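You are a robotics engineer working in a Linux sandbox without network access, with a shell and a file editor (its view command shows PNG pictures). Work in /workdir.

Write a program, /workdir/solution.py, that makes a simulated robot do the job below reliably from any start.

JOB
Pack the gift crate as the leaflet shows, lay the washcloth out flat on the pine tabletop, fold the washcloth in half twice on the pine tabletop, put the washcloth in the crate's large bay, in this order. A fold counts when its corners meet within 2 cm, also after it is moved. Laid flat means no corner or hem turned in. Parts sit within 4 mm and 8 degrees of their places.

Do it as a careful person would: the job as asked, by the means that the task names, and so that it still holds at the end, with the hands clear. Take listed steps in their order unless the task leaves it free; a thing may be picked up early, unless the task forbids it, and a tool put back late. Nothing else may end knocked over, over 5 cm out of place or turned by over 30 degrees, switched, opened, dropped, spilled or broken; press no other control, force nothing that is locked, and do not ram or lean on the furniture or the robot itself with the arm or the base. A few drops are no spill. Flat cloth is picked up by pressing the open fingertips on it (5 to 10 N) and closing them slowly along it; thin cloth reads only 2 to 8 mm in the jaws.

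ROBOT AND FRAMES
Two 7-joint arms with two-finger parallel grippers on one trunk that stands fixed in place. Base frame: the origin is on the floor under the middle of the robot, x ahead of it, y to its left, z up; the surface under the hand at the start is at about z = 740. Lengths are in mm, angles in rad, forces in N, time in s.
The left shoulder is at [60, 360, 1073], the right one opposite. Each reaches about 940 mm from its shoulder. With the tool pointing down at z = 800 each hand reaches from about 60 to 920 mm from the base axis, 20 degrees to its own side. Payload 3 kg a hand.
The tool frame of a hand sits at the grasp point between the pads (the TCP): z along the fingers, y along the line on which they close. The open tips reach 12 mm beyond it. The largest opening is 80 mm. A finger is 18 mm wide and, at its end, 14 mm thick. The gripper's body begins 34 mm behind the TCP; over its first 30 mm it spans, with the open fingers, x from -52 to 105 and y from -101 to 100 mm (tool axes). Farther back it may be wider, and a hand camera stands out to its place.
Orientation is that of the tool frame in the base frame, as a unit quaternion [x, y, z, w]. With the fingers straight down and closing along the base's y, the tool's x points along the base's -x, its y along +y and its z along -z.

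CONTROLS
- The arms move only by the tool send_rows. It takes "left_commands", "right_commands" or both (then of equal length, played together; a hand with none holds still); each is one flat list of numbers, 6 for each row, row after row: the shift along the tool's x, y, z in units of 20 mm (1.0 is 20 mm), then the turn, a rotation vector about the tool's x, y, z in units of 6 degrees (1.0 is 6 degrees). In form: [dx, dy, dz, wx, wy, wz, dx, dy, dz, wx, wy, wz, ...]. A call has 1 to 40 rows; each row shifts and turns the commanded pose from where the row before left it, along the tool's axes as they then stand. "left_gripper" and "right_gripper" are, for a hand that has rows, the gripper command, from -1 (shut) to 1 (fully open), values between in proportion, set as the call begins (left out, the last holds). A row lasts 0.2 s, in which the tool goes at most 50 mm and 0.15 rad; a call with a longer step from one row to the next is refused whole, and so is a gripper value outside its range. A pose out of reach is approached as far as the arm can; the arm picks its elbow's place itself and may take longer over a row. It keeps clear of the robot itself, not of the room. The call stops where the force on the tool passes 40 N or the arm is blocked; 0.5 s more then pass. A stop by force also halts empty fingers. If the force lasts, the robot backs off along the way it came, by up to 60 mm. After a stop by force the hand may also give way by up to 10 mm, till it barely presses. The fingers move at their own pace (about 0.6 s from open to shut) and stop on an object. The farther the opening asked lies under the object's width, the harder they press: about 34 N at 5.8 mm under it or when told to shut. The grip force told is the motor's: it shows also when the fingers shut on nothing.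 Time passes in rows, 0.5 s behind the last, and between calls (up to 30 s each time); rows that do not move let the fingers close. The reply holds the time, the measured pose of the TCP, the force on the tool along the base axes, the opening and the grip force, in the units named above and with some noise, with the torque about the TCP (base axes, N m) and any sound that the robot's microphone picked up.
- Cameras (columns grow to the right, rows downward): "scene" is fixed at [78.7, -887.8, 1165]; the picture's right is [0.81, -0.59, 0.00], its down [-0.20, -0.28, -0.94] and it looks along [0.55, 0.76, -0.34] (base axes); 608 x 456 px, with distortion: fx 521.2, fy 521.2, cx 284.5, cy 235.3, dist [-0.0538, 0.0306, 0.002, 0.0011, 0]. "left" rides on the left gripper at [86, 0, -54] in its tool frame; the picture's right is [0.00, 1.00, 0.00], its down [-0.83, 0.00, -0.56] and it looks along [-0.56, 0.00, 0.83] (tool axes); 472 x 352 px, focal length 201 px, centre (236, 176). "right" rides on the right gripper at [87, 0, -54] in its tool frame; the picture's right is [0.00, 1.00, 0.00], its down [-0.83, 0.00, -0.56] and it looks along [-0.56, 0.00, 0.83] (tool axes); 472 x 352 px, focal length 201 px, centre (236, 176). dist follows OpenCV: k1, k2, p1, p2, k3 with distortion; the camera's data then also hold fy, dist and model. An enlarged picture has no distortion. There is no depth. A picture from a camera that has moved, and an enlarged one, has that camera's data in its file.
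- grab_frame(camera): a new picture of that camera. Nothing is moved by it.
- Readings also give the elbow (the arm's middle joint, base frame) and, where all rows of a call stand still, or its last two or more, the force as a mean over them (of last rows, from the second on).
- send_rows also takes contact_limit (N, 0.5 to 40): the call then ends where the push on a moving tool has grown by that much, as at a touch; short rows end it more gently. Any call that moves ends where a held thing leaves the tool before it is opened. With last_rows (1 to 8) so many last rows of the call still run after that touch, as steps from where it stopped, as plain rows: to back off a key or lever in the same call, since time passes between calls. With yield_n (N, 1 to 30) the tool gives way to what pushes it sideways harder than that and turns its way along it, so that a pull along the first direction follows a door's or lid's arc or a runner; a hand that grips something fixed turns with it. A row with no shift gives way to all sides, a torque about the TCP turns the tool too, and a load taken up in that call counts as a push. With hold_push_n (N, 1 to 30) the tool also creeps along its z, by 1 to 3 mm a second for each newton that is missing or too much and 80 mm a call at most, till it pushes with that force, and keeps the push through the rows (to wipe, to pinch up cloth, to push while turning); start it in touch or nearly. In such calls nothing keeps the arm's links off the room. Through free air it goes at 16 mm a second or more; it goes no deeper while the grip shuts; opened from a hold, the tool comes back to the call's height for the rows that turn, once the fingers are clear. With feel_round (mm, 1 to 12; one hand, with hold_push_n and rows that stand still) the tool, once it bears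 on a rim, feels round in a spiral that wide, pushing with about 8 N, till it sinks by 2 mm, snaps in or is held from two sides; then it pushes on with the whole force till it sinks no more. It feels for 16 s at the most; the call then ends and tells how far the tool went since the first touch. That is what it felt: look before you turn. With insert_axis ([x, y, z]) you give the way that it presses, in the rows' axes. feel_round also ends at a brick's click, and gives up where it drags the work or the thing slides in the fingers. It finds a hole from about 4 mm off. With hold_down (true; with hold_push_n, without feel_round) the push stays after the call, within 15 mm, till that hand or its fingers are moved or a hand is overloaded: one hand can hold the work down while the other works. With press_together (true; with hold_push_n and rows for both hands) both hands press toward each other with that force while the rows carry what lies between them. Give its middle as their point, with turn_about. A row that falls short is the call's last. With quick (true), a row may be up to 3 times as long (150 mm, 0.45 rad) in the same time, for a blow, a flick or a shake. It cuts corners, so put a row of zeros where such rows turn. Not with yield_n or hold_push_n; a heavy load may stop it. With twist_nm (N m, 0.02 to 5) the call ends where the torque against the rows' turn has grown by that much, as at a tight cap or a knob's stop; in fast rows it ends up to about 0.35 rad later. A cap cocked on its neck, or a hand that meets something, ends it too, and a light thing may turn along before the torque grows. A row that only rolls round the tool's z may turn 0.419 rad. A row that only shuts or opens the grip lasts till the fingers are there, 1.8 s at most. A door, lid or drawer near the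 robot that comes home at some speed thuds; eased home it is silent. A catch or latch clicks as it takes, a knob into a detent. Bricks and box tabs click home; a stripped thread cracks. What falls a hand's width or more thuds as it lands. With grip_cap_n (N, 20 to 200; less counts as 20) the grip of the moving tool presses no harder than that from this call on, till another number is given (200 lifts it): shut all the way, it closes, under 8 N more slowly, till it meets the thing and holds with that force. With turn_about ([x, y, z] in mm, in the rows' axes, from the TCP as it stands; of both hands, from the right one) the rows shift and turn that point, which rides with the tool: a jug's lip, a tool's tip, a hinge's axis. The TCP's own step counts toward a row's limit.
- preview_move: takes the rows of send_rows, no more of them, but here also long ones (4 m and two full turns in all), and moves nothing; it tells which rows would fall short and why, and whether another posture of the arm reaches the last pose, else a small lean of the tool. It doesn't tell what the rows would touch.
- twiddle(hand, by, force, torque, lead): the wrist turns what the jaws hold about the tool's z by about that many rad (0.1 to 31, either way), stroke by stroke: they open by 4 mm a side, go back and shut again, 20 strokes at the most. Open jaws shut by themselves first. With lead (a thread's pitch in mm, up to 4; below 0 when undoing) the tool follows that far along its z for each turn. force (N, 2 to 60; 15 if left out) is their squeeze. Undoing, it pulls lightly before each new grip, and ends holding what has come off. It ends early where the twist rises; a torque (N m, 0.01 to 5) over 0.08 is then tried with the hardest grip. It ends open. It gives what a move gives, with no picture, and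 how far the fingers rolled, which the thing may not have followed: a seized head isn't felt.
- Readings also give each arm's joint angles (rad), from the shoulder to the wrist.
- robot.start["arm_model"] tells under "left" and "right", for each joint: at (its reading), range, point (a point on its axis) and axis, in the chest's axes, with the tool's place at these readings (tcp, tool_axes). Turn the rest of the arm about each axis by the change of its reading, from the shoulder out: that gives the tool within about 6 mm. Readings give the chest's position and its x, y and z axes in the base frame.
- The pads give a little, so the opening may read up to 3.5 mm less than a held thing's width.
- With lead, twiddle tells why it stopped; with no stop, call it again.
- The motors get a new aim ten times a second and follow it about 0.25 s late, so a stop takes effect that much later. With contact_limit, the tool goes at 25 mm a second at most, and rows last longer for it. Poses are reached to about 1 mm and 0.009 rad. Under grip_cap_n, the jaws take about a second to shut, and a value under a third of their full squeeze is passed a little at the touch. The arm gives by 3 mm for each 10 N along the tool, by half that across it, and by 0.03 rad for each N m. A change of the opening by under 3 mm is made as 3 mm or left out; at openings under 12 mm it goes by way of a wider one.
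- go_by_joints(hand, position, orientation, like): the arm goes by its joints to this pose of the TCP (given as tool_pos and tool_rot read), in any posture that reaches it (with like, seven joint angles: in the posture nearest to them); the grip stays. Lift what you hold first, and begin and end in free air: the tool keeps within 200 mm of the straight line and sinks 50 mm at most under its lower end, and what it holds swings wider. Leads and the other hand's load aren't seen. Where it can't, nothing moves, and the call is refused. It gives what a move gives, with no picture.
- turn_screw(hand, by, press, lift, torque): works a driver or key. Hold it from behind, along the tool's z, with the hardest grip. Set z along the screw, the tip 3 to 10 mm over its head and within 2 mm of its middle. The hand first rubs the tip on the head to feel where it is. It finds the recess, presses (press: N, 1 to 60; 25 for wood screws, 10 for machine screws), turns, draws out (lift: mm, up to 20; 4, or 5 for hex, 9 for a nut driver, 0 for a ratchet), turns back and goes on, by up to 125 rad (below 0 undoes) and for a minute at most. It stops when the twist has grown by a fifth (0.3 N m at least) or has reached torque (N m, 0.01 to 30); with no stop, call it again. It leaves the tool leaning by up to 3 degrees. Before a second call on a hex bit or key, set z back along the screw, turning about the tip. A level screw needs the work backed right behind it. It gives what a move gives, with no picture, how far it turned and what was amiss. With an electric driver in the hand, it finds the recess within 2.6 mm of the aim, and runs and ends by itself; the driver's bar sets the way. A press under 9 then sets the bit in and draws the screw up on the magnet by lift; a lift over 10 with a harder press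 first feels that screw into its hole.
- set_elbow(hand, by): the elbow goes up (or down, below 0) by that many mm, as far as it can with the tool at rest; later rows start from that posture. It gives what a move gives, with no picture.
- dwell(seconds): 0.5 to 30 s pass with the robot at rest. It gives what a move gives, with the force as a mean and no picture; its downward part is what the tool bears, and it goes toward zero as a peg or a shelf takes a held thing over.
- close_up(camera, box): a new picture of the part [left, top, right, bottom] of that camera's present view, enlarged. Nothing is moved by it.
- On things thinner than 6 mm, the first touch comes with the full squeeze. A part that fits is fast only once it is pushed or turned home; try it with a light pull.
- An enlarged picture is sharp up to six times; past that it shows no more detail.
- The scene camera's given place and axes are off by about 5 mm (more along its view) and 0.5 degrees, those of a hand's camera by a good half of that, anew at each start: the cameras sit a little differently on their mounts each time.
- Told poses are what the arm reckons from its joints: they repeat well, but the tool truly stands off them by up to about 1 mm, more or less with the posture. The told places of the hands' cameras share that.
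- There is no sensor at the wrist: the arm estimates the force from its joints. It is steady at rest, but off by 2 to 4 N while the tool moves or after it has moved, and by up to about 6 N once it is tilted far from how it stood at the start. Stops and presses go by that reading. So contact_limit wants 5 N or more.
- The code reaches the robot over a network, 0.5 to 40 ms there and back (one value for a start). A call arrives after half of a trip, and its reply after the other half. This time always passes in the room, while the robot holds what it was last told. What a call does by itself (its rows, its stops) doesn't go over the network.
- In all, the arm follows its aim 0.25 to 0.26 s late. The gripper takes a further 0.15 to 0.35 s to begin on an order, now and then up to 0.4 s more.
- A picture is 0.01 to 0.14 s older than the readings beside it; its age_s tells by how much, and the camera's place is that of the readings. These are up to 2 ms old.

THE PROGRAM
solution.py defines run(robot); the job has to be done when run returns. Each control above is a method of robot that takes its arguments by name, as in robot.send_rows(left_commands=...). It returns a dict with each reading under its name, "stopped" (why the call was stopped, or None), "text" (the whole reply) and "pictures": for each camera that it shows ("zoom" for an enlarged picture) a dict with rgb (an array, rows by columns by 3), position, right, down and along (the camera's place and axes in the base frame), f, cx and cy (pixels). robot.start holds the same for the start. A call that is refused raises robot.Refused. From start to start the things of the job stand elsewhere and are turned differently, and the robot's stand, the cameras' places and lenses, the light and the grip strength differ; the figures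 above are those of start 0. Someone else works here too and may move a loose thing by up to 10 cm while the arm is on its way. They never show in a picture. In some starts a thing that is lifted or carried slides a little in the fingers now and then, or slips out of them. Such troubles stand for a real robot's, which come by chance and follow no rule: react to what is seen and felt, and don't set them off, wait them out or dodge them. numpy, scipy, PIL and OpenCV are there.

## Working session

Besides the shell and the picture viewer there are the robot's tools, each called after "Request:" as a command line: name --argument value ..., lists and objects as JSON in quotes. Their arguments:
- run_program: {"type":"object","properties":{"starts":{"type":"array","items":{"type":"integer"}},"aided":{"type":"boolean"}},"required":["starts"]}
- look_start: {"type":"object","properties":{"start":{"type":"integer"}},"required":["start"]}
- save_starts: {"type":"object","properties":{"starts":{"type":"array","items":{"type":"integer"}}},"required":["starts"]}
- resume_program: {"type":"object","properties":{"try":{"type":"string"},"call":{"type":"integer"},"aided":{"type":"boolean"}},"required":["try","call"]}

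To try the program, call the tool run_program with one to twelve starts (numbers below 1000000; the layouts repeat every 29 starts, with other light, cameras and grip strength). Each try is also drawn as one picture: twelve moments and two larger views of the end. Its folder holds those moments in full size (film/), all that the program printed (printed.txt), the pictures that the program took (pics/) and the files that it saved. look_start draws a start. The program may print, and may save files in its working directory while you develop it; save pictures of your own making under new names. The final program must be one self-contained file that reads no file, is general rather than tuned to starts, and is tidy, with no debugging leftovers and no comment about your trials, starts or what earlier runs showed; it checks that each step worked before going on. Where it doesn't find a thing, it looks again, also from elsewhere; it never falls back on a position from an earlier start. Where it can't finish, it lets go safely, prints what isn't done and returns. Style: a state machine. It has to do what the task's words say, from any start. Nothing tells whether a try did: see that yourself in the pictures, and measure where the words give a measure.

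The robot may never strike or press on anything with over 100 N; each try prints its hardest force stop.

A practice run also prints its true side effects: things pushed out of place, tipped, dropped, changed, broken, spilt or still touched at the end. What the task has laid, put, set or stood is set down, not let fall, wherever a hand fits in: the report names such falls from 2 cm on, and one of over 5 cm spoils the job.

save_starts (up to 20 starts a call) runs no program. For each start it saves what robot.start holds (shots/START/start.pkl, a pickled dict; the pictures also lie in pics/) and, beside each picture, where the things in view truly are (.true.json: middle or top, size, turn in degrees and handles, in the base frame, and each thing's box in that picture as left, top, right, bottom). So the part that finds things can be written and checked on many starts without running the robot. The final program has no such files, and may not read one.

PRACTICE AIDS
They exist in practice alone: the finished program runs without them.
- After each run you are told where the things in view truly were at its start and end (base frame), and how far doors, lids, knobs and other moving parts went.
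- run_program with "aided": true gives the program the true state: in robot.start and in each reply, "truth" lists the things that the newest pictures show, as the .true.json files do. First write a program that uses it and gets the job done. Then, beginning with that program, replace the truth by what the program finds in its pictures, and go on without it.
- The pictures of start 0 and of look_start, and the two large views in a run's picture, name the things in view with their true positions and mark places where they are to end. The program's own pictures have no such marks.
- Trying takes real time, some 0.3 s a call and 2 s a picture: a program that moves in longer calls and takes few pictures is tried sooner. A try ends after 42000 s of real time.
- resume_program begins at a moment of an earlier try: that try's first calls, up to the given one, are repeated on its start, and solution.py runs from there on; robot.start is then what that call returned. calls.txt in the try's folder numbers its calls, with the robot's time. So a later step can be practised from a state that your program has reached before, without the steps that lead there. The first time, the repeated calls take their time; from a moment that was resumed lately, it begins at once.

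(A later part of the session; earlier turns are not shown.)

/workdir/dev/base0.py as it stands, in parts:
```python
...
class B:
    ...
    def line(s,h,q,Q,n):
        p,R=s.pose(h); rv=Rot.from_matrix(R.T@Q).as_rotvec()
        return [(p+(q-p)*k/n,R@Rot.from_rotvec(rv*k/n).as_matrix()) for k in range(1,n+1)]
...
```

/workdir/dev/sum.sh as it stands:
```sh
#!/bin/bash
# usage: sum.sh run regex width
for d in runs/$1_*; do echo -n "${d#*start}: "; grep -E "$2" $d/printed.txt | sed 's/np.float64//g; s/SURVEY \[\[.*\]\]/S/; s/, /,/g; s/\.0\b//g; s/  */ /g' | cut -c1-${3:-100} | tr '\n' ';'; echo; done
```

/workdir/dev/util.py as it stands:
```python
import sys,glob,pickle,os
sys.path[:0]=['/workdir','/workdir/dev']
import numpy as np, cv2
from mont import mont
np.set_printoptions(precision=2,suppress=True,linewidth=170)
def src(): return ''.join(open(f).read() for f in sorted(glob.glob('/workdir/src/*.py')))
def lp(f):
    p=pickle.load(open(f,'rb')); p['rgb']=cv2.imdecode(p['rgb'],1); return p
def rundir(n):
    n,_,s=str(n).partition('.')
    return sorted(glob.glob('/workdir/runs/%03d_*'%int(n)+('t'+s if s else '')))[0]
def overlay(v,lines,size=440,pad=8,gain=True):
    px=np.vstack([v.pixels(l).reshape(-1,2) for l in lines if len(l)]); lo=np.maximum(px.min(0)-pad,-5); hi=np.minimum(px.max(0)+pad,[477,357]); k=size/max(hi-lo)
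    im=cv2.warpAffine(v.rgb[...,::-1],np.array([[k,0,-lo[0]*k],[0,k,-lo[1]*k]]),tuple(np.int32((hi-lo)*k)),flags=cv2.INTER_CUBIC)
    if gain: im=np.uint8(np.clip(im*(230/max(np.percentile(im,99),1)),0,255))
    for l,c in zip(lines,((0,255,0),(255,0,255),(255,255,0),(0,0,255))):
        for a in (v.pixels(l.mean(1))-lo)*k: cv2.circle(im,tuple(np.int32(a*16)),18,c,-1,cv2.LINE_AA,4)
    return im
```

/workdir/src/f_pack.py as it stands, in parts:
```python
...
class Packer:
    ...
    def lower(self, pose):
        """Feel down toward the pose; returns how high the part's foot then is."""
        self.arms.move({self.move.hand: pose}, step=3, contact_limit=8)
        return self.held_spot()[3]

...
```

Request:
run_program --starts '[117,118,121,122,124,125,126,127,128,131,58,112]' --aided true

```text
start 117: the program ran to its end; ended at 389 s after 212 calls; force stops 0; side effects: none; picture: runs/020_start117/film.png
truly, at the start (base frame, mm): crate divider middle [414.0, -280.0, 771.0], turned -5.0 degrees; bubble bath bottle middle [516.0, -386.0, 782.0], turned 3.0 degrees; lip balm middle [576.0, -344.0, 769.0], turned 27.0 degrees; guest soap middle [610.0, -295.0, 760.0], turned -12.0 degrees; gift ball middle [362.0, -450.0, 765.0], turned -147.0 degrees; gift ball middle [578.0, -425.0, 765.0], turned -75.0 degrees; gift ball middle [360.0, -369.0, 765.0], turned -42.0 degrees; washcloth middle [561.0, 172.0, 758.0], its own corners [[558.0, 283.0, 743.0], [501.0, 186.0, 743.0], [591.0, 1.0, 743.0], [675.0, 207.0, 744.0]], 37% lying open; pine tabletop top [598.0, -60.0, 740.0], turned -90.0 degrees; crate's large bay top [442.0, -125.0, 745.0], turned -90.0 degrees; divider rest middle [414.0, -280.0, 749.0], turned -95.0 degrees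; leaflet middle [782.0, -250.0, 873.0], turned -90.0 degrees; pine gift crate middle [506.0, -125.0, 760.0], turned -90.0 degrees; light switch rocker middle [884.0, -430.0, 1193.0], turned to 7.0 degrees (shut -7.0, open 7.0)
truly, at the end (base frame, mm): crate divider middle [538.0, -124.0, 772.0], turned -90.0 degrees; bubble bath bottle middle [634.0, -60.0, 806.0], turned 3.0 degrees; lip balm middle [635.0, -109.0, 793.0], turned 27.0 degrees; guest soap middle [634.0, -176.0, 784.0], turned -90.0 degrees; gift ball middle [573.0, -61.0, 789.0], turned -87.0 degrees; gift ball middle [574.0, -125.0, 789.0], turned -75.0 degrees; gift ball middle [574.0, -188.0, 789.0], turned -132.0 degrees; washcloth middle [520.0, 316.0, 751.0], its own corners [[447.0, 394.0, 735.0], [447.0, 389.0, 724.0], [438.0, 360.0, 744.0], [461.0, 360.0, 763.0]], 30% lying open; pine tabletop top [598.0, -60.0, 740.0], turned -90.0 degrees; crate's large bay top [442.0, -125.0, 745.0], turned -90.0 degrees; divider rest middle [414.0, -279.0, 749.0], turned -95.0 degrees
truly, parts that move: light switch rocker turns from -7 (shut) to 7 (open) degrees: 7 at the start, 7 to 7 on the way, 7 at the end
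39.5] y20.2 l[0.2,0.2] F[-1.0,-1.2,0.1] g60.5 
  #209 t387.3 L[13] [502.4,172.6,1060.7] y0.1 l[-14.0,0.1] F[-1.4,-1.6,1.9] g79.4 
  #210 grab_frame {'camera': 'left'}
  #211 close_up {'camera': 'left', 'box': [247, 84, 390, 202]}
SHAPE 0.28 [162. 170. 156. 153.] [ 9.  8. 17.  6.]
  #212 t389.0 L[5] [450.0,381.1,1059.6] y0.0 l[-14.0,-0.2] F[-0.5,-3.2,1.4] g79.4 
Not done: put it in the bay
CPU 24

start 118: the program ran to its end; ended at 458 s after 249 calls; force stops 0; side effects: none; picture: runs/020_start118/film.png
truly, at the start (base frame, mm): crate divider middle [647.0, -170.0, 771.0], turned 1.0 degrees; bubble bath bottle middle [792.0, -260.0, 782.0], turned 146.0 degrees; lip balm middle [718.0, -333.0, 769.0], turned 89.0 degrees; guest soap middle [709.0, -268.0, 760.0], turned 25.0 degrees; gift ball middle [494.0, -235.0, 765.0], turned -117.0 degrees; gift ball middle [583.0, -364.0, 765.0], turned -78.0 degrees; gift ball middle [509.0, -315.0, 765.0], turned 4.0 degrees; washcloth middle [645.0, 304.0, 759.0], its own corners [[634.0, 399.0, 743.0], [580.0, 305.0, 743.0], [721.0, 145.0, 743.0], [745.0, 359.0, 746.0]], 37% lying open; pine tabletop top [748.0, 40.0, 740.0], turned -90.0 degrees; crate's large bay top [592.0, -25.0, 745.0], turned -90.0 degrees; pine gift crate middle [656.0, -25.0, 760.0], turned -90.0 degrees
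truly, at the end (base frame, mm): crate divider middle [686.0, -27.0, 772.0], turned 90.0 degrees; bubble bath bottle middle [782.0, 38.0, 806.0], turned -154.0 degrees; lip balm middle [784.0, -10.0, 793.0], turned 60.0 degrees; guest soap middle [782.0, -78.0, 784.0], turned 90.0 degrees; gift ball middle [722.0, 36.0, 789.0], turned -72.0 degrees; gift ball middle [722.0, -27.0, 789.0], turned -57.0 degrees; gift ball middle [722.0, -91.0, 789.0], turned 4.0 degrees; washcloth middle [587.0, -32.0, 758.0], its own corners [[517.0, 41.0, 762.0], [522.0, 42.0, 756.0], [520.0, 43.0, 751.0], [532.0, 40.0, 767.0]], 27% lying open; pine tabletop top [748.0, 40.0, 740.0], turned -90.0 degrees; crate's large bay top [590.0, -28.0, 745.0], turned -90.0 degrees
truly, parts that move: light switch rocker turns from -7 (shut) to 7 (open) degrees: 7 at the start, 7 to 7 on the way, 7 at the end
,751],[532,40,767]] 0.27 779.0 
  #246 t454.4 L[5] [659.7,-27.2,999.8] y0.1 l[-14.1,0.2] F[-1.7,-1.2,0.1] g80.0 
  #247 close_up {'camera': 'left', 'box': [80, 0, 383, 210]}
  #248 close_up {'camera': 'scene', 'box': [216, 171, 361, 279]}
BAY [[2,-1,5],[-3,-2,11],[12,-3,16]] max 15 top 39.0
  #249 t458.0 L[11] [451.0,379.3,1058.7] y0.0 l[-14.0,0.0] F[-1.6,-1.3,1.0] g80.0 
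The job is done.
CPU 32

start 121: the program ran to its end; ended at 194 s after 127 calls; force stops 1, the hardest at 41 N; side effects: none; picture: runs/020_start121/film.png
truly, at the start (base frame, mm): crate divider middle [604.0, -137.0, 771.0], turned -4.0 degrees; bubble bath bottle middle [545.0, -300.0, 782.0], turned 22.0 degrees; lip balm middle [567.0, -235.0, 769.0], turned -47.0 degrees; guest soap middle [626.0, -233.0, 760.0], turned -128.0 degrees; gift ball middle [450.0, -268.0, 765.0], turned 36.0 degrees; gift ball middle [732.0, -239.0, 765.0], turned 100.0 degrees; gift ball middle [444.0, -142.0, 765.0], turned 90.0 degrees; washcloth middle [586.0, 372.0, 759.0], its own corners [[573.0, 469.0, 744.0], [524.0, 377.0, 743.0], [639.0, 209.0, 743.0], [686.0, 432.0, 747.0]], 36% lying open; pine tabletop top [698.0, 90.0, 740.0], turned -90.0 degrees; crate's large bay top [541.0, 25.0, 745.0], turned -90.0 degrees; pine gift crate middle [606.0, 25.0, 760.0], turned -90.0 degrees; divider rest middle [604.0, -137.0, 749.0], turned -94.0 degrees; light switch rocker middle [984.0, -280.0, 1193.0], turned to 7.0 degrees (shut -7.0, open 7.0); leaflet middle [882.0, -100.0, 873.0], turned -90.0 degrees
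truly, at the end (base frame, mm): crate divider middle [638.0, 19.0, 772.0], turned -89.0 degrees; bubble bath bottle middle [545.0, -300.0, 782.0], turned 22.0 degrees; lip balm middle [567.0, -235.0, 769.0], turned -47.0 degrees; guest soap middle [541.0, 19.0, 766.0], turned -180.0 degrees; gift ball middle [450.0, -268.0, 765.0], turned 36.0 degrees; gift ball middle [732.0, -239.0, 765.0], turned 100.0 degrees; gift ball middle [444.0, -142.0, 765.0], turned 90.0 degrees; washcloth middle [586.0, 372.0, 759.0], its own corners [[573.0, 469.0, 744.0], [524.0, 377.0, 743.0], [639.0, 209.0, 743.0], [686.0, 432.0, 747.0]], 36% lying open; pine tabletop top [698.0, 90.0, 740.0], turned -90.0 degrees; crate's large bay top [541.0, 18.0, 745.0], turned -89.0 degrees
truly, parts that move: light switch rocker turns from -7 (shut) to 7 (open) degrees: 7 at the start, 7 to 7 on the way, 7 at the end
w 4 (left hand): the force on the tool passed its limit at 41 N (the readings are from after the stop) (hand on the other arm); the commanded pose is now the measured one
  #127 t194.3 R[18] [420.7,-560.9,1046.0] y20.0 l[0.8,-0.3] F[-1.7,-0.3,1.0] g79.9  TXT stops so far: 1,the hardest at 41 N
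Not done: pack the crate, lay the washcloth flat, fold it once, fold it twice, put it in the bay
CPU 38

start 122: the program ran to its end; ended at 566 s after 343 calls; force stops 0; side effects: gift divider is still touched; picture: runs/020_start122/film.png
truly, at the start (base frame, mm): crate divider middle [588.0, -225.0, 771.0], turned 2.0 degrees; bubble bath bottle middle [566.0, -405.0, 782.0], turned -175.0 degrees; lip balm middle [635.0, -278.0, 769.0], turned -152.0 degrees; guest soap middle [719.0, -307.0, 760.0], turned -4.0 degrees; gift ball middle [554.0, -333.0, 765.0], turned 156.0 degrees; gift ball middle [734.0, -370.0, 765.0], turned -154.0 degrees; gift ball middle [448.0, -305.0, 765.0], turned -110.0 degrees; washcloth middle [593.0, 240.0, 759.0], its own corners [[577.0, 329.0, 743.0], [529.0, 234.0, 743.0], [681.0, 88.0, 743.0], [686.0, 300.0, 743.0]], 36% lying open; pine tabletop top [698.0, -10.0, 740.0], turned -90.0 degrees; crate's large bay top [542.0, -75.0, 745.0], turned -90.0 degrees; pine gift crate middle [606.0, -75.0, 760.0], turned -90.0 degrees
truly, at the end (base frame, mm): crate divider middle [428.0, -558.0, 1015.0], turned 20.0 degrees; bubble bath bottle middle [566.0, -405.0, 782.0], turned -175.0 degrees; lip balm middle [635.0, -278.0, 769.0], turned -152.0 degrees; guest soap middle [719.0, -307.0, 760.0], turned -4.0 degrees; gift ball middle [554.0, -333.0, 765.0], turned 156.0 degrees; gift ball middle [734.0, -370.0, 765.0], turned -154.0 degrees; gift ball middle [448.0, -305.0, 765.0], turned -110.0 degrees; washcloth middle [593.0, 240.0, 759.0], its own corners [[577.0, 329.0, 743.0], [529.0, 234.0, 743.0], [681.0, 88.0, 743.0], [686.0, 300.0, 743.0]], 36% lying open; pine tabletop top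 [698.0, -10.0, 740.0], turned -90.0 degrees; crate's large bay top [541.0, -96.0, 745.0], turned -90.0 degrees
e tool got
        ~ crate divider [639, -93, 790] y90 t9
        ~ pine gift crate [606, -94, 760] y-90 t0
DEPTH divider 25.5
insert: the divider does not go in
  #343 t566.1 R[13] [418.5,-562.7,1035.3] y20.1 l[-0.1,0.7] F[-0.1,2.0,-1.8] g5.0 
        ~ crate divider [428, -558, 1015] y20 t8
Not done: pack the crate, lay the washcloth flat, fold it once, fold it twice, put it in the bay
CPU 101

start 124: the program ran to its end; ended at 411 s after 212 calls; force stops 0; side effects: none; picture: runs/020_start124/film.png
truly, at the start (base frame, mm): crate divider middle [578.0, -180.0, 771.0], turned -9.0 degrees; bubble bath bottle middle [554.0, -353.0, 782.0], turned -114.0 degrees; lip balm middle [723.0, -159.0, 769.0], turned -63.0 degrees; guest soap middle [643.0, -287.0, 760.0], turned 142.0 degrees; gift ball middle [741.0, -301.0, 765.0], turned -163.0 degrees; gift ball middle [554.0, -285.0, 765.0], turned -175.0 degrees; gift ball middle [453.0, -286.0, 765.0], turned 162.0 degrees; washcloth middle [683.0, 290.0, 759.0], its own corners [[698.0, 384.0, 743.0], [621.0, 304.0, 743.0], [711.0, 113.0, 743.0], [789.0, 320.0, 745.0]], 37% lying open; pine tabletop top [748.0, 40.0, 740.0], turned -90.0 degrees; crate's large bay top [592.0, -25.0, 745.0], turned -90.0 degrees; divider rest middle [578.0, -180.0, 749.0], turned -99.0 degrees; pine gift crate middle [656.0, -25.0, 760.0], turned -90.0 degrees
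truly, at the end (base frame, mm): crate divider middle [689.0, -26.0, 772.0], turned -90.0 degrees; bubble bath bottle middle [784.0, 41.0, 806.0], turned -143.0 degrees; lip balm middle [784.0, -8.0, 793.0], turned -119.0 degrees; guest soap middle [786.0, -76.0, 784.0], turned -90.0 degrees; gift ball middle [724.0, 38.0, 789.0], turned -133.0 degrees; gift ball middle [724.0, -25.0, 789.0], turned 170.0 degrees; gift ball middle [726.0, -87.0, 789.0], turned 163.0 degrees; washcloth middle [596.0, -21.0, 758.0], its own corners [[518.0, 46.0, 760.0], [531.0, 51.0, 757.0], [530.0, 52.0, 751.0], [537.0, 50.0, 768.0]], 27% lying open; pine tabletop top [748.0, 40.0, 740.0], turned -90.0 degrees; crate's large bay top [592.0, -26.0, 745.0], turned -90.0 degrees
truly, parts that move: light switch rocker turns from -7 (shut) to 7 (open) degrees: 7 at the start, 7 to 7 on the way, 7 at the end
,52,751],[537,50,768]] 0.27 777.0 
  #209 t407.1 L[5] [661.8,-25.1,1000.7] y0.2 l[-14.1,0.1] F[0.0,1.1,-0.2] g79.8 
  #210 close_up {'camera': 'left', 'box': [85, 0, 387, 211]}
  #211 close_up {'camera': 'scene', 'box': [130, 216, 297, 341]}
BAY [[1,-1,6],[-12,-6,9],[7,-2,17]] max 19 top 37.0
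  #212 t410.9 L[11] [451.4,379.6,1059.5] y0.3 l[-14.1,0.1] F[0.5,0.7,0.5] g79.8 
The job is done.
CPU 26

start 125: the program ran to its end; ended at 368 s after 197 calls; force stops 0; side effects: none; picture: runs/020_start125/film.png
truly, at the start (base frame, mm): crate divider middle [622.0, -170.0, 771.0], turned 0.0 degrees; bubble bath bottle middle [630.0, -267.0, 782.0], turned -10.0 degrees; lip balm middle [794.0, -243.0, 769.0], turned -160.0 degrees; guest soap middle [676.0, -326.0, 760.0], turned 4.0 degrees; gift ball middle [519.0, -344.0, 765.0], turned -90.0 degrees; gift ball middle [717.0, -262.0, 765.0], turned -46.0 degrees; gift ball middle [535.0, -274.0, 765.0], turned 160.0 degrees; washcloth middle [608.0, 291.0, 759.0], its own corners [[622.0, 378.0, 743.0], [547.0, 304.0, 743.0], [641.0, 116.0, 743.0], [710.0, 320.0, 744.0]], 37% lying open; pine tabletop top [748.0, 40.0, 740.0], turned -90.0 degrees; crate's large bay top [592.0, -25.0, 745.0], turned -90.0 degrees; pine gift crate middle [656.0, -25.0, 760.0], turned -90.0 degrees; divider rest middle [622.0, -170.0, 749.0], turned -90.0 degrees
truly, at the end (base frame, mm): crate divider middle [687.0, -26.0, 772.0], turned 90.0 degrees; bubble bath bottle middle [782.0, 39.0, 806.0], turned -54.0 degrees; lip balm middle [785.0, -10.0, 793.0], turned -145.0 degrees; guest soap middle [784.0, -78.0, 784.0], turned 90.0 degrees; gift ball middle [723.0, 37.0, 789.0], turned -45.0 degrees; gift ball middle [723.0, -26.0, 789.0], turned -40.0 degrees; gift ball middle [722.0, -89.0, 789.0], turned -155.0 degrees; washcloth middle [539.0, 348.0, 746.0], its own corners [[471.0, 497.0, 740.0], [471.0, 205.0, 751.0], [471.0, 200.0, 746.0], [473.0, 497.0, 735.0]], 51% lying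 open; pine tabletop top [748.0, 40.0, 740.0], turned -90.0 degrees; crate's large bay top [591.0, -25.0, 745.0], turned -90.0 degrees
.7 l[-0.2,0.1] F[-0.3,1.5,1.6] g60.5 
  #194 t366.4 L[14] [653.4,271.1,1059.8] y0.2 l[-14.2,-0.0] F[0.7,0.6,-0.1] g80.0 
  #195 grab_frame {'camera': 'left'}
  #196 close_up {'camera': 'left', 'box': [166, 0, 401, 143]}
SHAPE 0.52 [148. 301. 153. 301.] [5. 2. 4. 7.]
  #197 t368.4 L[6] [450.7,379.7,1059.1] y0.2 l[-13.7,-0.0] F[0.8,-1.3,1.2] g80.0 
Not done: fold it twice, put it in the bay
CPU 29

start 126: the program ran to its end; ended at 437 s after 227 calls; force stops 0; side effects: none; picture: runs/020_start126/film.png
truly, at the start (base frame, mm): crate divider middle [581.0, -177.0, 771.0], turned -2.0 degrees; bubble bath bottle middle [695.0, -345.0, 782.0], turned 84.0 degrees; lip balm middle [737.0, -166.0, 769.0], turned -31.0 degrees; guest soap middle [575.0, -342.0, 760.0], turned 121.0 degrees; gift ball middle [487.0, -269.0, 765.0], turned 138.0 degrees; gift ball middle [619.0, -262.0, 765.0], turned -113.0 degrees; gift ball middle [435.0, -188.0, 765.0], turned -128.0 degrees; washcloth middle [620.0, 304.0, 760.0], its own corners [[668.0, 399.0, 743.0], [573.0, 339.0, 743.0], [583.0, 138.0, 743.0], [733.0, 281.0, 744.0]], 36% lying open; pine tabletop top [698.0, 40.0, 740.0], turned -90.0 degrees; crate's large bay top [542.0, -25.0, 745.0], turned -90.0 degrees; divider rest middle [581.0, -177.0, 749.0], turned -92.0 degrees; pine gift crate middle [606.0, -25.0, 760.0], turned -90.0 degrees; leaflet middle [882.0, -150.0, 873.0], turned -90.0 degrees
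truly, at the end (base frame, mm): crate divider middle [638.0, -24.0, 772.0], turned -90.0 degrees; bubble bath bottle middle [734.0, 41.0, 806.0], turned 84.0 degrees; lip balm middle [735.0, -8.0, 793.0], turned -30.0 degrees; guest soap middle [733.0, -76.0, 784.0], turned 90.0 degrees; gift ball middle [675.0, 40.0, 789.0], turned -177.0 degrees; gift ball middle [674.0, -24.0, 789.0], turned -129.0 degrees; gift ball middle [674.0, -88.0, 789.0], turned -113.0 degrees; washcloth middle [541.0, -27.0, 758.0], its own corners [[466.0, 42.0, 762.0], [477.0, 46.0, 757.0], [476.0, 47.0, 752.0], [483.0, 44.0, 767.0]], 27% lying open; pine tabletop top [698.0, 40.0, 740.0], turned -90.0 degrees; crate's large bay top [542.0, -24.0, 745.0], turned -90.0 degrees
truly, parts that move: light switch rocker turns from -7 (shut) to 7 (open) degrees: 7 at the start, 7 to 7 on the way, 7 at the end
752],[483,44,767]] 0.27 778.0 
  #224 t433.2 L[5] [611.8,-22.8,999.4] y-0.1 l[-14.1,-0.2] F[0.9,1.0,-0.8] g80.1 
  #225 close_up {'camera': 'left', 'box': [82, 0, 386, 212]}
  #226 close_up {'camera': 'scene', 'box': [123, 228, 300, 361]}
BAY [[1,-1,5],[-10,-5,10],[7,-3,15]] max 17 top 38.0
  #227 t436.8 L[10] [450.8,379.1,1060.5] y0.0 l[-14.1,0.1] F[0.4,-0.5,-0.2] g80.1 
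The job is done.
CPU 33

start 127: the program ran to its end; ended at 498 s after 265 calls; force stops 0; side effects: none; picture: runs/020_start127/film.png
truly, at the start (base frame, mm): crate divider middle [622.0, -168.0, 771.0], turned 0.0 degrees; bubble bath bottle middle [548.0, -231.0, 782.0], turned 125.0 degrees; lip balm middle [632.0, -339.0, 769.0], turned 169.0 degrees; guest soap middle [562.0, -341.0, 760.0], turned -136.0 degrees; gift ball middle [673.0, -268.0, 765.0], turned -64.0 degrees; gift ball middle [414.0, -214.0, 765.0], turned 108.0 degrees; gift ball middle [491.0, -298.0, 765.0], turned -89.0 degrees; washcloth middle [567.0, 301.0, 759.0], its own corners [[618.0, 396.0, 743.0], [519.0, 338.0, 743.0], [531.0, 135.0, 743.0], [684.0, 276.0, 744.0]], 35% lying open; pine tabletop top [698.0, 40.0, 740.0], turned -90.0 degrees; crate's large bay top [542.0, -25.0, 745.0], turned -90.0 degrees; pine gift crate middle [606.0, -25.0, 760.0], turned -90.0 degrees; divider rest middle [622.0, -168.0, 749.0], turned -90.0 degrees
truly, at the end (base frame, mm): crate divider middle [639.0, -29.0, 772.0], turned -90.0 degrees; bubble bath bottle middle [737.0, 35.0, 806.0], turned 124.0 degrees; lip balm middle [736.0, -14.0, 793.0], turned 169.0 degrees; guest soap middle [734.0, -83.0, 784.0], turned -90.0 degrees; gift ball middle [677.0, 34.0, 789.0], turned -49.0 degrees; gift ball middle [676.0, -30.0, 789.0], turned -147.0 degrees; gift ball middle [676.0, -94.0, 789.0], turned -89.0 degrees; washcloth middle [547.0, -35.0, 758.0], its own corners [[471.0, 33.0, 762.0], [484.0, 36.0, 756.0], [479.0, 37.0, 750.0], [488.0, 34.0, 767.0]], 27% lying open; pine tabletop top [698.0, 40.0, 740.0], turned -90.0 degrees; crate's large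 bay top [543.0, -30.0, 745.0], turned -90.0 degrees
truly, parts that move: light switch rocker turns from -7 (shut) to 7 (open) degrees: 7 at the start, 7 to 7 on the way, 7 at the end
750],[488,34,767]] 0.27 779.0 
  #262 t494.4 L[5] [614.7,-28.9,1000.1] y0.0 l[-14.0,-0.2] F[0.0,0.1,1.1] g79.9 
  #263 close_up {'camera': 'left', 'box': [87, 0, 385, 210]}
  #264 close_up {'camera': 'scene', 'box': [141, 227, 319, 360]}
BAY [[5,-1,6],[-8,-4,12],[9,-3,17]] max 17 top 39.0
  #265 t498.0 L[10] [450.6,379.3,1059.7] y-0.1 l[-14.0,-0.3] F[-0.3,0.7,-1.6] g79.9 
The job is done.
CPU 42

start 128: the program ran to its end; ended at 549 s after 282 calls; force stops 0; side effects: none; picture: runs/020_start128/film.png
truly, at the start (base frame, mm): crate divider middle [568.0, -225.0, 771.0], turned -1.0 degrees; bubble bath bottle middle [624.0, -306.0, 782.0], turned 64.0 degrees; lip balm middle [700.0, -259.0, 769.0], turned 155.0 degrees; guest soap middle [643.0, -392.0, 760.0], turned -131.0 degrees; gift ball middle [394.0, -367.0, 765.0], turned -89.0 degrees; gift ball middle [505.0, -313.0, 765.0], turned -57.0 degrees; gift ball middle [410.0, -291.0, 765.0], turned -54.0 degrees; washcloth middle [515.0, 276.0, 759.0], its own corners [[533.0, 366.0, 743.0], [453.0, 290.0, 743.0], [540.0, 103.0, 743.0], [623.0, 309.0, 745.0]], 36% lying open; pine tabletop top [648.0, -10.0, 740.0], turned -90.0 degrees; crate's large bay top [492.0, -75.0, 745.0], turned -90.0 degrees; divider rest middle [568.0, -225.0, 749.0], turned -91.0 degrees; pine gift crate middle [556.0, -75.0, 760.0], turned -90.0 degrees; leaflet middle [832.0, -200.0, 873.0], turned -90.0 degrees; light switch rocker middle [934.0, -380.0, 1193.0], turned to 7.0 degrees (shut -7.0, open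 7.0)
truly, at the end (base frame, mm): crate divider middle [589.0, -76.0, 772.0], turned 90.0 degrees; bubble bath bottle middle [684.0, -9.0, 806.0], turned 69.0 degrees; lip balm middle [686.0, -58.0, 793.0], turned 155.0 degrees; guest soap middle [684.0, -127.0, 784.0], turned -90.0 degrees; gift ball middle [625.0, -11.0, 789.0], turned 20.0 degrees; gift ball middle [624.0, -75.0, 789.0], turned 168.0 degrees; gift ball middle [625.0, -137.0, 789.0], turned -155.0 degrees; washcloth middle [491.0, -55.0, 758.0], its own corners [[427.0, 20.0, 755.0], [429.0, 8.0, 774.0], [415.0, 7.0, 769.0], [425.0, 16.0, 771.0]], 28% lying open; pine tabletop top [648.0, -10.0, 740.0], turned -90.0 degrees; crate's large bay top [492.0, -75.0, 745.0], turned -90.0 degrees
truly, parts that move: light switch rocker turns from -7 (shut) to 7 (open) degrees: 7 at the start, 7 to 7 on the way, 7 at the end
[425,16,771]] 0.28 778.0 
  #279 t545.6 L[5] [561.9,-73.6,999.6] y-0.0 l[-14.3,0.1] F[0.9,-0.4,-1.0] g80.0 
  #280 close_up {'camera': 'left', 'box': [83, 0, 385, 213]}
  #281 close_up {'camera': 'scene', 'box': [173, 229, 287, 315]}
BAY [[-2,-4,16],[-12,-13,14],[2,-12,19]] max 18 top 38.0
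  #282 t549.5 L[11] [450.7,379.4,1060.6] y-0.0 l[-14.3,0.0] F[1.8,-0.1,-1.0] g80.0 
The job is done.
CPU 30

start 131: the program ran to its end; ended at 514 s after 333 calls; force stops 1, the hardest at 40 N; side effects: none; picture: runs/020_start131/film.png
truly, at the start (base frame, mm): crate divider middle [701.0, -72.0, 771.0], turned -6.0 degrees; bubble bath bottle middle [739.0, -204.0, 782.0], turned 50.0 degrees; lip balm middle [652.0, -136.0, 769.0], turned -178.0 degrees; guest soap middle [831.0, -220.0, 760.0], turned 45.0 degrees; gift ball middle [540.0, -236.0, 765.0], turned -83.0 degrees; gift ball middle [660.0, -221.0, 765.0], turned -6.0 degrees; gift ball middle [823.0, -139.0, 765.0], turned -85.0 degrees; washcloth middle [687.0, 403.0, 759.0], its own corners [[701.0, 491.0, 743.0], [626.0, 417.0, 743.0], [715.0, 227.0, 743.0], [791.0, 433.0, 744.0]], 37% lying open; pine tabletop top [798.0, 140.0, 740.0], turned -90.0 degrees; crate's large bay top [642.0, 75.0, 745.0], turned -90.0 degrees; divider rest middle [701.0, -72.0, 749.0], turned -96.0 degrees; pine gift crate middle [706.0, 75.0, 760.0], turned -90.0 degrees; leaflet middle [982.0, -50.0, 873.0], turned -90.0 degrees
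truly, at the end (base frame, mm): crate divider middle [737.0, 75.0, 772.0], turned -90.0 degrees; bubble bath bottle middle [739.0, -204.0, 782.0], turned 50.0 degrees; lip balm middle [652.0, -136.0, 769.0], turned -178.0 degrees; guest soap middle [648.0, 119.0, 758.0], turned 44.0 degrees; gift ball middle [540.0, -236.0, 765.0], turned -83.0 degrees; gift ball middle [660.0, -221.0, 765.0], turned -6.0 degrees; gift ball middle [823.0, -139.0, 765.0], turned -85.0 degrees; washcloth middle [687.0, 403.0, 759.0], its own corners [[701.0, 491.0, 743.0], [626.0, 417.0, 743.0], [715.0, 227.0, 743.0], [791.0, 433.0, 744.0]], 37% lying open; pine tabletop top [798.0, 140.0, 740.0], turned -90.0 degrees; crate's large bay top [641.0, 75.0, 745.0], turned -90.0 degrees
truly, parts that move: light switch rocker turns from -7 (shut) to 7 (open) degrees: 7 at the start, 7 to 7 on the way, 7 at the end
: the arm would meet the other arm; short by 11.0 mm and 0.017 rad) | stops so far: 1,the hardest at 40 N
find_parts: the right hand was stopped on its way: out of reach
  #333 t513.9 R[18] [421.3,-560.0,1041.5] y20.1 l[-0.2,-0.0] F[-1.3,0.0,0.7] g80.0  TXT stops so far: 1,the hardest at 40 N
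Not done: pack the crate, lay the washcloth flat, fold it once, fold it twice, put it in the bay
CPU 123

start 58: the program ran to its end; ended at 433 s after 228 calls; force stops 0; side effects: face cloth is still touched; picture: runs/020_start58/film.png
truly, at the start (base frame, mm): crate divider middle [552.0, -238.0, 771.0], turned -4.0 degrees; bubble bath bottle middle [559.0, -401.0, 782.0], turned -49.0 degrees; lip balm middle [371.0, -346.0, 769.0], turned 141.0 degrees; guest soap middle [638.0, -341.0, 760.0], turned -145.0 degrees; gift ball middle [451.0, -398.0, 765.0], turned 143.0 degrees; gift ball middle [539.0, -325.0, 765.0], turned 0.0 degrees; gift ball middle [400.0, -239.0, 765.0], turned -77.0 degrees; washcloth middle [616.0, 261.0, 759.0], its own corners [[591.0, 371.0, 743.0], [555.0, 265.0, 743.0], [688.0, 100.0, 743.0], [717.0, 313.0, 744.0]], 35% lying open; pine tabletop top [648.0, -10.0, 740.0], turned -90.0 degrees; crate's large bay top [492.0, -75.0, 745.0], turned -90.0 degrees; divider rest middle [552.0, -238.0, 749.0], turned -94.0 degrees; pine gift crate middle [556.0, -75.0, 760.0], turned -90.0 degrees; leaflet middle [832.0, -200.0, 873.0], turned -90.0 degrees
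truly, at the end (base frame, mm): crate divider middle [587.0, -75.0, 772.0], turned -90.0 degrees; bubble bath bottle middle [682.0, -9.0, 806.0], turned -49.0 degrees; lip balm middle [684.0, -58.0, 793.0], turned 155.0 degrees; guest soap middle [683.0, -126.0, 784.0], turned 90.0 degrees; gift ball middle [623.0, -12.0, 789.0], turned -126.0 degrees; gift ball middle [624.0, -74.0, 789.0], turned 90.0 degrees; gift ball middle [625.0, -138.0, 789.0], turned -48.0 degrees; washcloth middle [478.0, 371.0, 869.0], its own corners [[428.0, 411.0, 806.0], [546.0, 323.0, 786.0], [394.0, 393.0, 806.0], [436.0, 381.0, 1063.0]], 21% lying open; pine tabletop top [648.0, -10.0, 740.0], turned -90.0 degrees; crate's large bay top [491.0, -75.0, 745.0], turned -90.0 degrees
truly, parts that move: light switch rocker turns from -7 (shut) to 7 (open) degrees: 7 at the start, 7 to 7 on the way, 7 at the end
9.6,1060.4] y-0.2 l[-14.1,-0.2] F[-1.1,0.4,0.4] g4.0 
        cloth [[415,413,809],[545,324,786],[383,399,810],[437,380,1063]] 0.21 1068.0 
  #228 t433.4 R[15] [421.0,-558.3,1040.1] y20.1 l[0.2,-0.2] F[-1.4,-1.6,-0.2] g63.5 
        cloth [[428,411,806],[546,323,786],[394,393,806],[436,381,1063]] 0.21 1068.0 
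Not done: lay the washcloth flat, fold it once, fold it twice, put it in the bay
CPU 36

start 112: the program ran to its end; ended at 996 s after 535 calls; force stops 0; side effects: gift pink is still touched; picture: runs/020_start112/film.png
truly, at the start (base frame, mm): crate divider middle [707.0, -83.0, 771.0], turned 7.0 degrees; bubble bath bottle middle [780.0, -170.0, 782.0], turned 39.0 degrees; lip balm middle [724.0, -251.0, 769.0], turned -149.0 degrees; guest soap middle [528.0, -244.0, 760.0], turned -17.0 degrees; gift ball middle [632.0, -190.0, 765.0], turned 36.0 degrees; gift ball middle [714.0, -165.0, 765.0], turned -172.0 degrees; gift ball middle [522.0, -101.0, 765.0], turned 149.0 degrees; washcloth middle [696.0, 398.0, 757.0], its own corners [[725.0, 491.0, 743.0], [634.0, 425.0, 743.0], [693.0, 222.0, 743.0], [820.0, 410.0, 743.0]], 41% lying open; pine tabletop top [798.0, 140.0, 740.0], turned -90.0 degrees; crate's large bay top [641.0, 75.0, 745.0], turned -90.0 degrees; divider rest middle [707.0, -83.0, 749.0], turned -83.0 degrees; pine gift crate middle [706.0, 75.0, 760.0], turned -90.0 degrees; leaflet middle [982.0, -50.0, 873.0], turned -90.0 degrees
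truly, at the end (base frame, mm): crate divider middle [737.0, 76.0, 772.0], turned -90.0 degrees; bubble bath bottle middle [834.0, 141.0, 806.0], turned 42.0 degrees; lip balm middle [833.0, 90.0, 793.0], turned -179.0 degrees; guest soap middle [832.0, 22.0, 784.0], turned 90.0 degrees; gift ball middle [451.0, 379.0, 1051.0], turned 151.0 degrees; gift ball middle [771.0, 76.0, 789.0], turned -53.0 degrees; gift ball middle [771.0, 12.0, 789.0], turned 88.0 degrees; washcloth middle [696.0, 398.0, 757.0], its own corners [[725.0, 491.0, 743.0], [634.0, 425.0, 743.0], [693.0, 222.0, 743.0], [820.0, 410.0, 743.0]], 41% lying open; crate's large bay top [641.0, 76.0, 745.0], turned -90.0 degrees
truly, parts that move: light switch rocker turns from -7 (shut) to 7 (open) degrees: 7 at the start, 7 to 7 on the way, 7 at the end
L[1] [621.0,-93.5,770.0] y-149.9 l[8.6,5.1] F[-2.8,0.9,-0.2] g51.5 grip_cap_n=30
        ~ gift ball [618, -94, 762] y0 t114
pick: the pink ball is not in the jaws
  #535 t995.8 L[23] [448.9,380.6,1058.9] y0.1 l[-14.3,-0.0] F[-0.1,0.7,0.7] g51.5 
        ~ gift ball [451, 379, 1051] y151 t113
Not done: pack the crate, lay the washcloth flat, fold it once, fold it twice, put it in the bay
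CPU 110
```

```bash
cd /workdir
cat > dev/tro.sh <<'E'
#!/bin/bash
for d in runs/$1_*; do echo -n "${d#*start}: "; grep -E '^[a-z_]+: |CRASH' $d/printed.txt | sed 's/the //g; s/was stopped on its way/stopped/; s/stopped in row [0-9]* ([a-z ]*)//' | cut -c1-${2:-62} | uniq -c | sed 's/^ *1 //; s/^ *//' | tr '\n' ';' | cut -c1-420; echo; done
E
chmod +x dev/tro.sh; dev/tro.sh 020; dev/sum.sh 020 'FOLD|TWIST|BAY' 70 | grep FOLD; f() { n=$(grep -n -m1 "$2" runs/020_start$1/printed.txt | cut -d: -f1); echo "== $1"; sed -n "$((n-$3)),$((n+$4))p" runs/020_start$1/printed.txt | grep -v "cloth \[" | cut -c1-$5; }; f 117 "^stow:" 5 0 260; f 125 "^fold_twice:" 6 0 260;  f 122 "^insert:" 14 0 150
```

```text
112: carry: right hand stopped: out of reach;carry: crate does not show where it was;carry: bottle is not in jaws;carry: pink ball is not in jaws;insert: pink ball does not go in;carry: pink ball is not in jaws;carry: crate does not show where it was;put_back: left hand stopped: : held thing left tool; commanded;13 pick: pink ball is not in jaws;

117: stow: left hand has no proper hold of washcloth;

118: insert: blue ball does not go in;

121: insert: divider does not go in;insert: soap is not in jaws;2 find_parts: right hand stopped: out of reach;find_parts: right hand stopped: : force on tool passed its lim;

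122: 6 insert: divider does not go in;carry: right hand stopped: : held thing left tool; commanded p;5 insert: divider does not go in;

124: 
125: pick: blue ball is not where it was;fold_twice: a move with washcloth fell short: out of reach;

126: insert: divider does not go in;

127: 2 insert: divider does not go in;

128: 2 spread: washcloth does not lie flat;spread: right hand has no proper hold of washcloth;

131: carry: right hand stopped: : held thing left tool; commanded p;pick: soap is not where it was;find_parts: right hand stopped: : force on tool passed its lim;pick: soap is not where it was;insert: soap does not go in;find_parts: soap is nowhere to be seen;6 pick: soap is not where it was;find_parts: right hand stopped: out of reach;

58: carry: soap is not in jaws;carry: right hand stopped: : held thing left tool; commanded p;4 spread: a move with washcloth fell short: out of reach;

117: FOLD1 [36,-7,2] [45,-1,0] top 22;FOLD2 [[37,-7,1],[40,14,21],[0,0,7]] max 42 top 42;TWIST [[-7,-26,21],[16,-27,39],[1,9,11]] max 39 top 41;
118: FOLD1 [-1,5,4] [-2,0,6] top 34;FOLD2 [[-2,5,4],[-6,-2,11],[-8,13,16]] max 15 top 34;TWIST [[5,3,6],[-1,8,10],[15,11,16]] max 19 top 28;BAY [[2,-1,5],[-3,-2,11],[12,-3,16]] max 15 top 39;
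124: FOLD1 [-2,4,5] [-1,0,6] top 24;FOLD2 [[-3,5,5],[-4,-13,9],[-10,7,17]] max 21 top 36;TWIST [[5,5,6],[-11,7,10],[9,14,16]] max 21 top 29;BAY [[1,-1,6],[-12,-6,9],[7,-2,17]] max 19 top 37;
125: FOLD1 [-1,6,5] [-2,0,6] top 29;
126: FOLD1 [-1,4,5] [-2,0,6] top 33;FOLD2 [[-1,4,5],[-5,-10,12],[-8,7,16]] max 17 top 35;TWIST [[4,2,7],[-8,7,12],[9,11,16]] max 17 top 29;BAY [[1,-1,5],[-10,-5,10],[7,-3,15]] max 17 top 38;
127: FOLD1 [-4,8,5] [-2,1,5] top 27;FOLD2 [[-4,8,6],[-6,-8,12],[-10,9,17]] max 17 top 34;TWIST [[9,5,7],[-6,8,12],[12,12,18]] max 18 top 29;BAY [[5,-1,6],[-8,-4,12],[9,-3,17]] max 17 top 39;
128: FOLD1 [-4,11,25] [-9,-5,1] top 28;FOLD2 [[-8,3,15],[-2,-9,21],[-3,6,23]] max 15 top 34;TWIST [[4,16,18],[-8,11,24],[8,12,27]] max 16 top 29;BAY [[-2,-4,16],[-12,-13,14],[2,-12,19]] max 18 top 38;
== 117
  #203 t377.5 L[16] [503.8,398.8,748.3] y0.3 l[0.1,-90.0] F[-2.0,1.9,2.3] g80.0 
  #204 t378.4 L[2] [504.0,388.8,748.5] y0.3 l[0.1,-90.0] F[-2.2,0.7,4.7] g80.0 contact_limit=9
  #205 t380.1 L[1] [504.0,389.0,748.5] y0.3 l[0.1,-89.8] F[-2.3,0.7,4.6] g5.0 grip_cap_n=200
HOLD [5.0]
stow: the left hand has no proper hold of the washcloth
== 125
  #187 close_up {'camera': 'left', 'box': [121, 0, 349, 193]}
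  corner [470.7 201.1]
  #188 t357.1 L[9] [540.9,502.7,931.3] y-0.2 l[-13.9,0.0] F[1.2,0.4,1.2] g80.0 
  #189 close_up {'camera': 'left', 'box': [122, 0, 344, 189]}
  corner [469.3 500. ]
  #190 t360.1 L[16] [530.0,520.9,818.5] y-0.3 l[-0.1,-82.8] F[4.3,-1.7,1.2] g80.0  TXT left hand out of reach,approached as far as the arm can: row 12 (row 12: joint 1,2 at its end (1 is at the shoulder); short by 14.0 mm and 0.122 rad)
fold_twice: a move with the washcloth fell short: out of reach
== 122
        ~ crate divider [703, -45, 819] y90 t2
        ~ leaflet [872, -10, 531] y-90 t0
  #44 close_up {'camera': 'right', 'box': [193, 2, 272, 141]}
END [-0.6 -0. ]
  #45 t75.6 R[4] [638.9,-86.6,842.4] y89.8 l[0.1,0.1] F[0.3,1.4,-1.5] g4.5 
        ~ crate divider [639, -74, 819] y90 t2
  #46 close_up {'camera': 'right', 'box': [0, 15, 273, 277]}
  crate [604.4 -76.5  -0.2   0. ] 0.55
  #47 t76.4 R[1] [636.3,-88.0,838.1] y89.8 l[0.1,0.1] F[0.3,0.3,-0.3] g4.5 
        ~ crate divider [637, -76, 815] y90 t2
  #48 t80.5 R[18] [637.0,-88.9,794.6] y89.8 l[0.2,0.5] F[-0.7,2.1,0.2] g4.5 contact_limit=8 STOP stopped in row 18 (right hand): the force on the tool
        ~ crate divider [637, -76, 772] y90 t0
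        ~ pine gift crate [605, -76, 760] y-90 t0
DEPTH divider 8.5
insert: the divider does not go in
```

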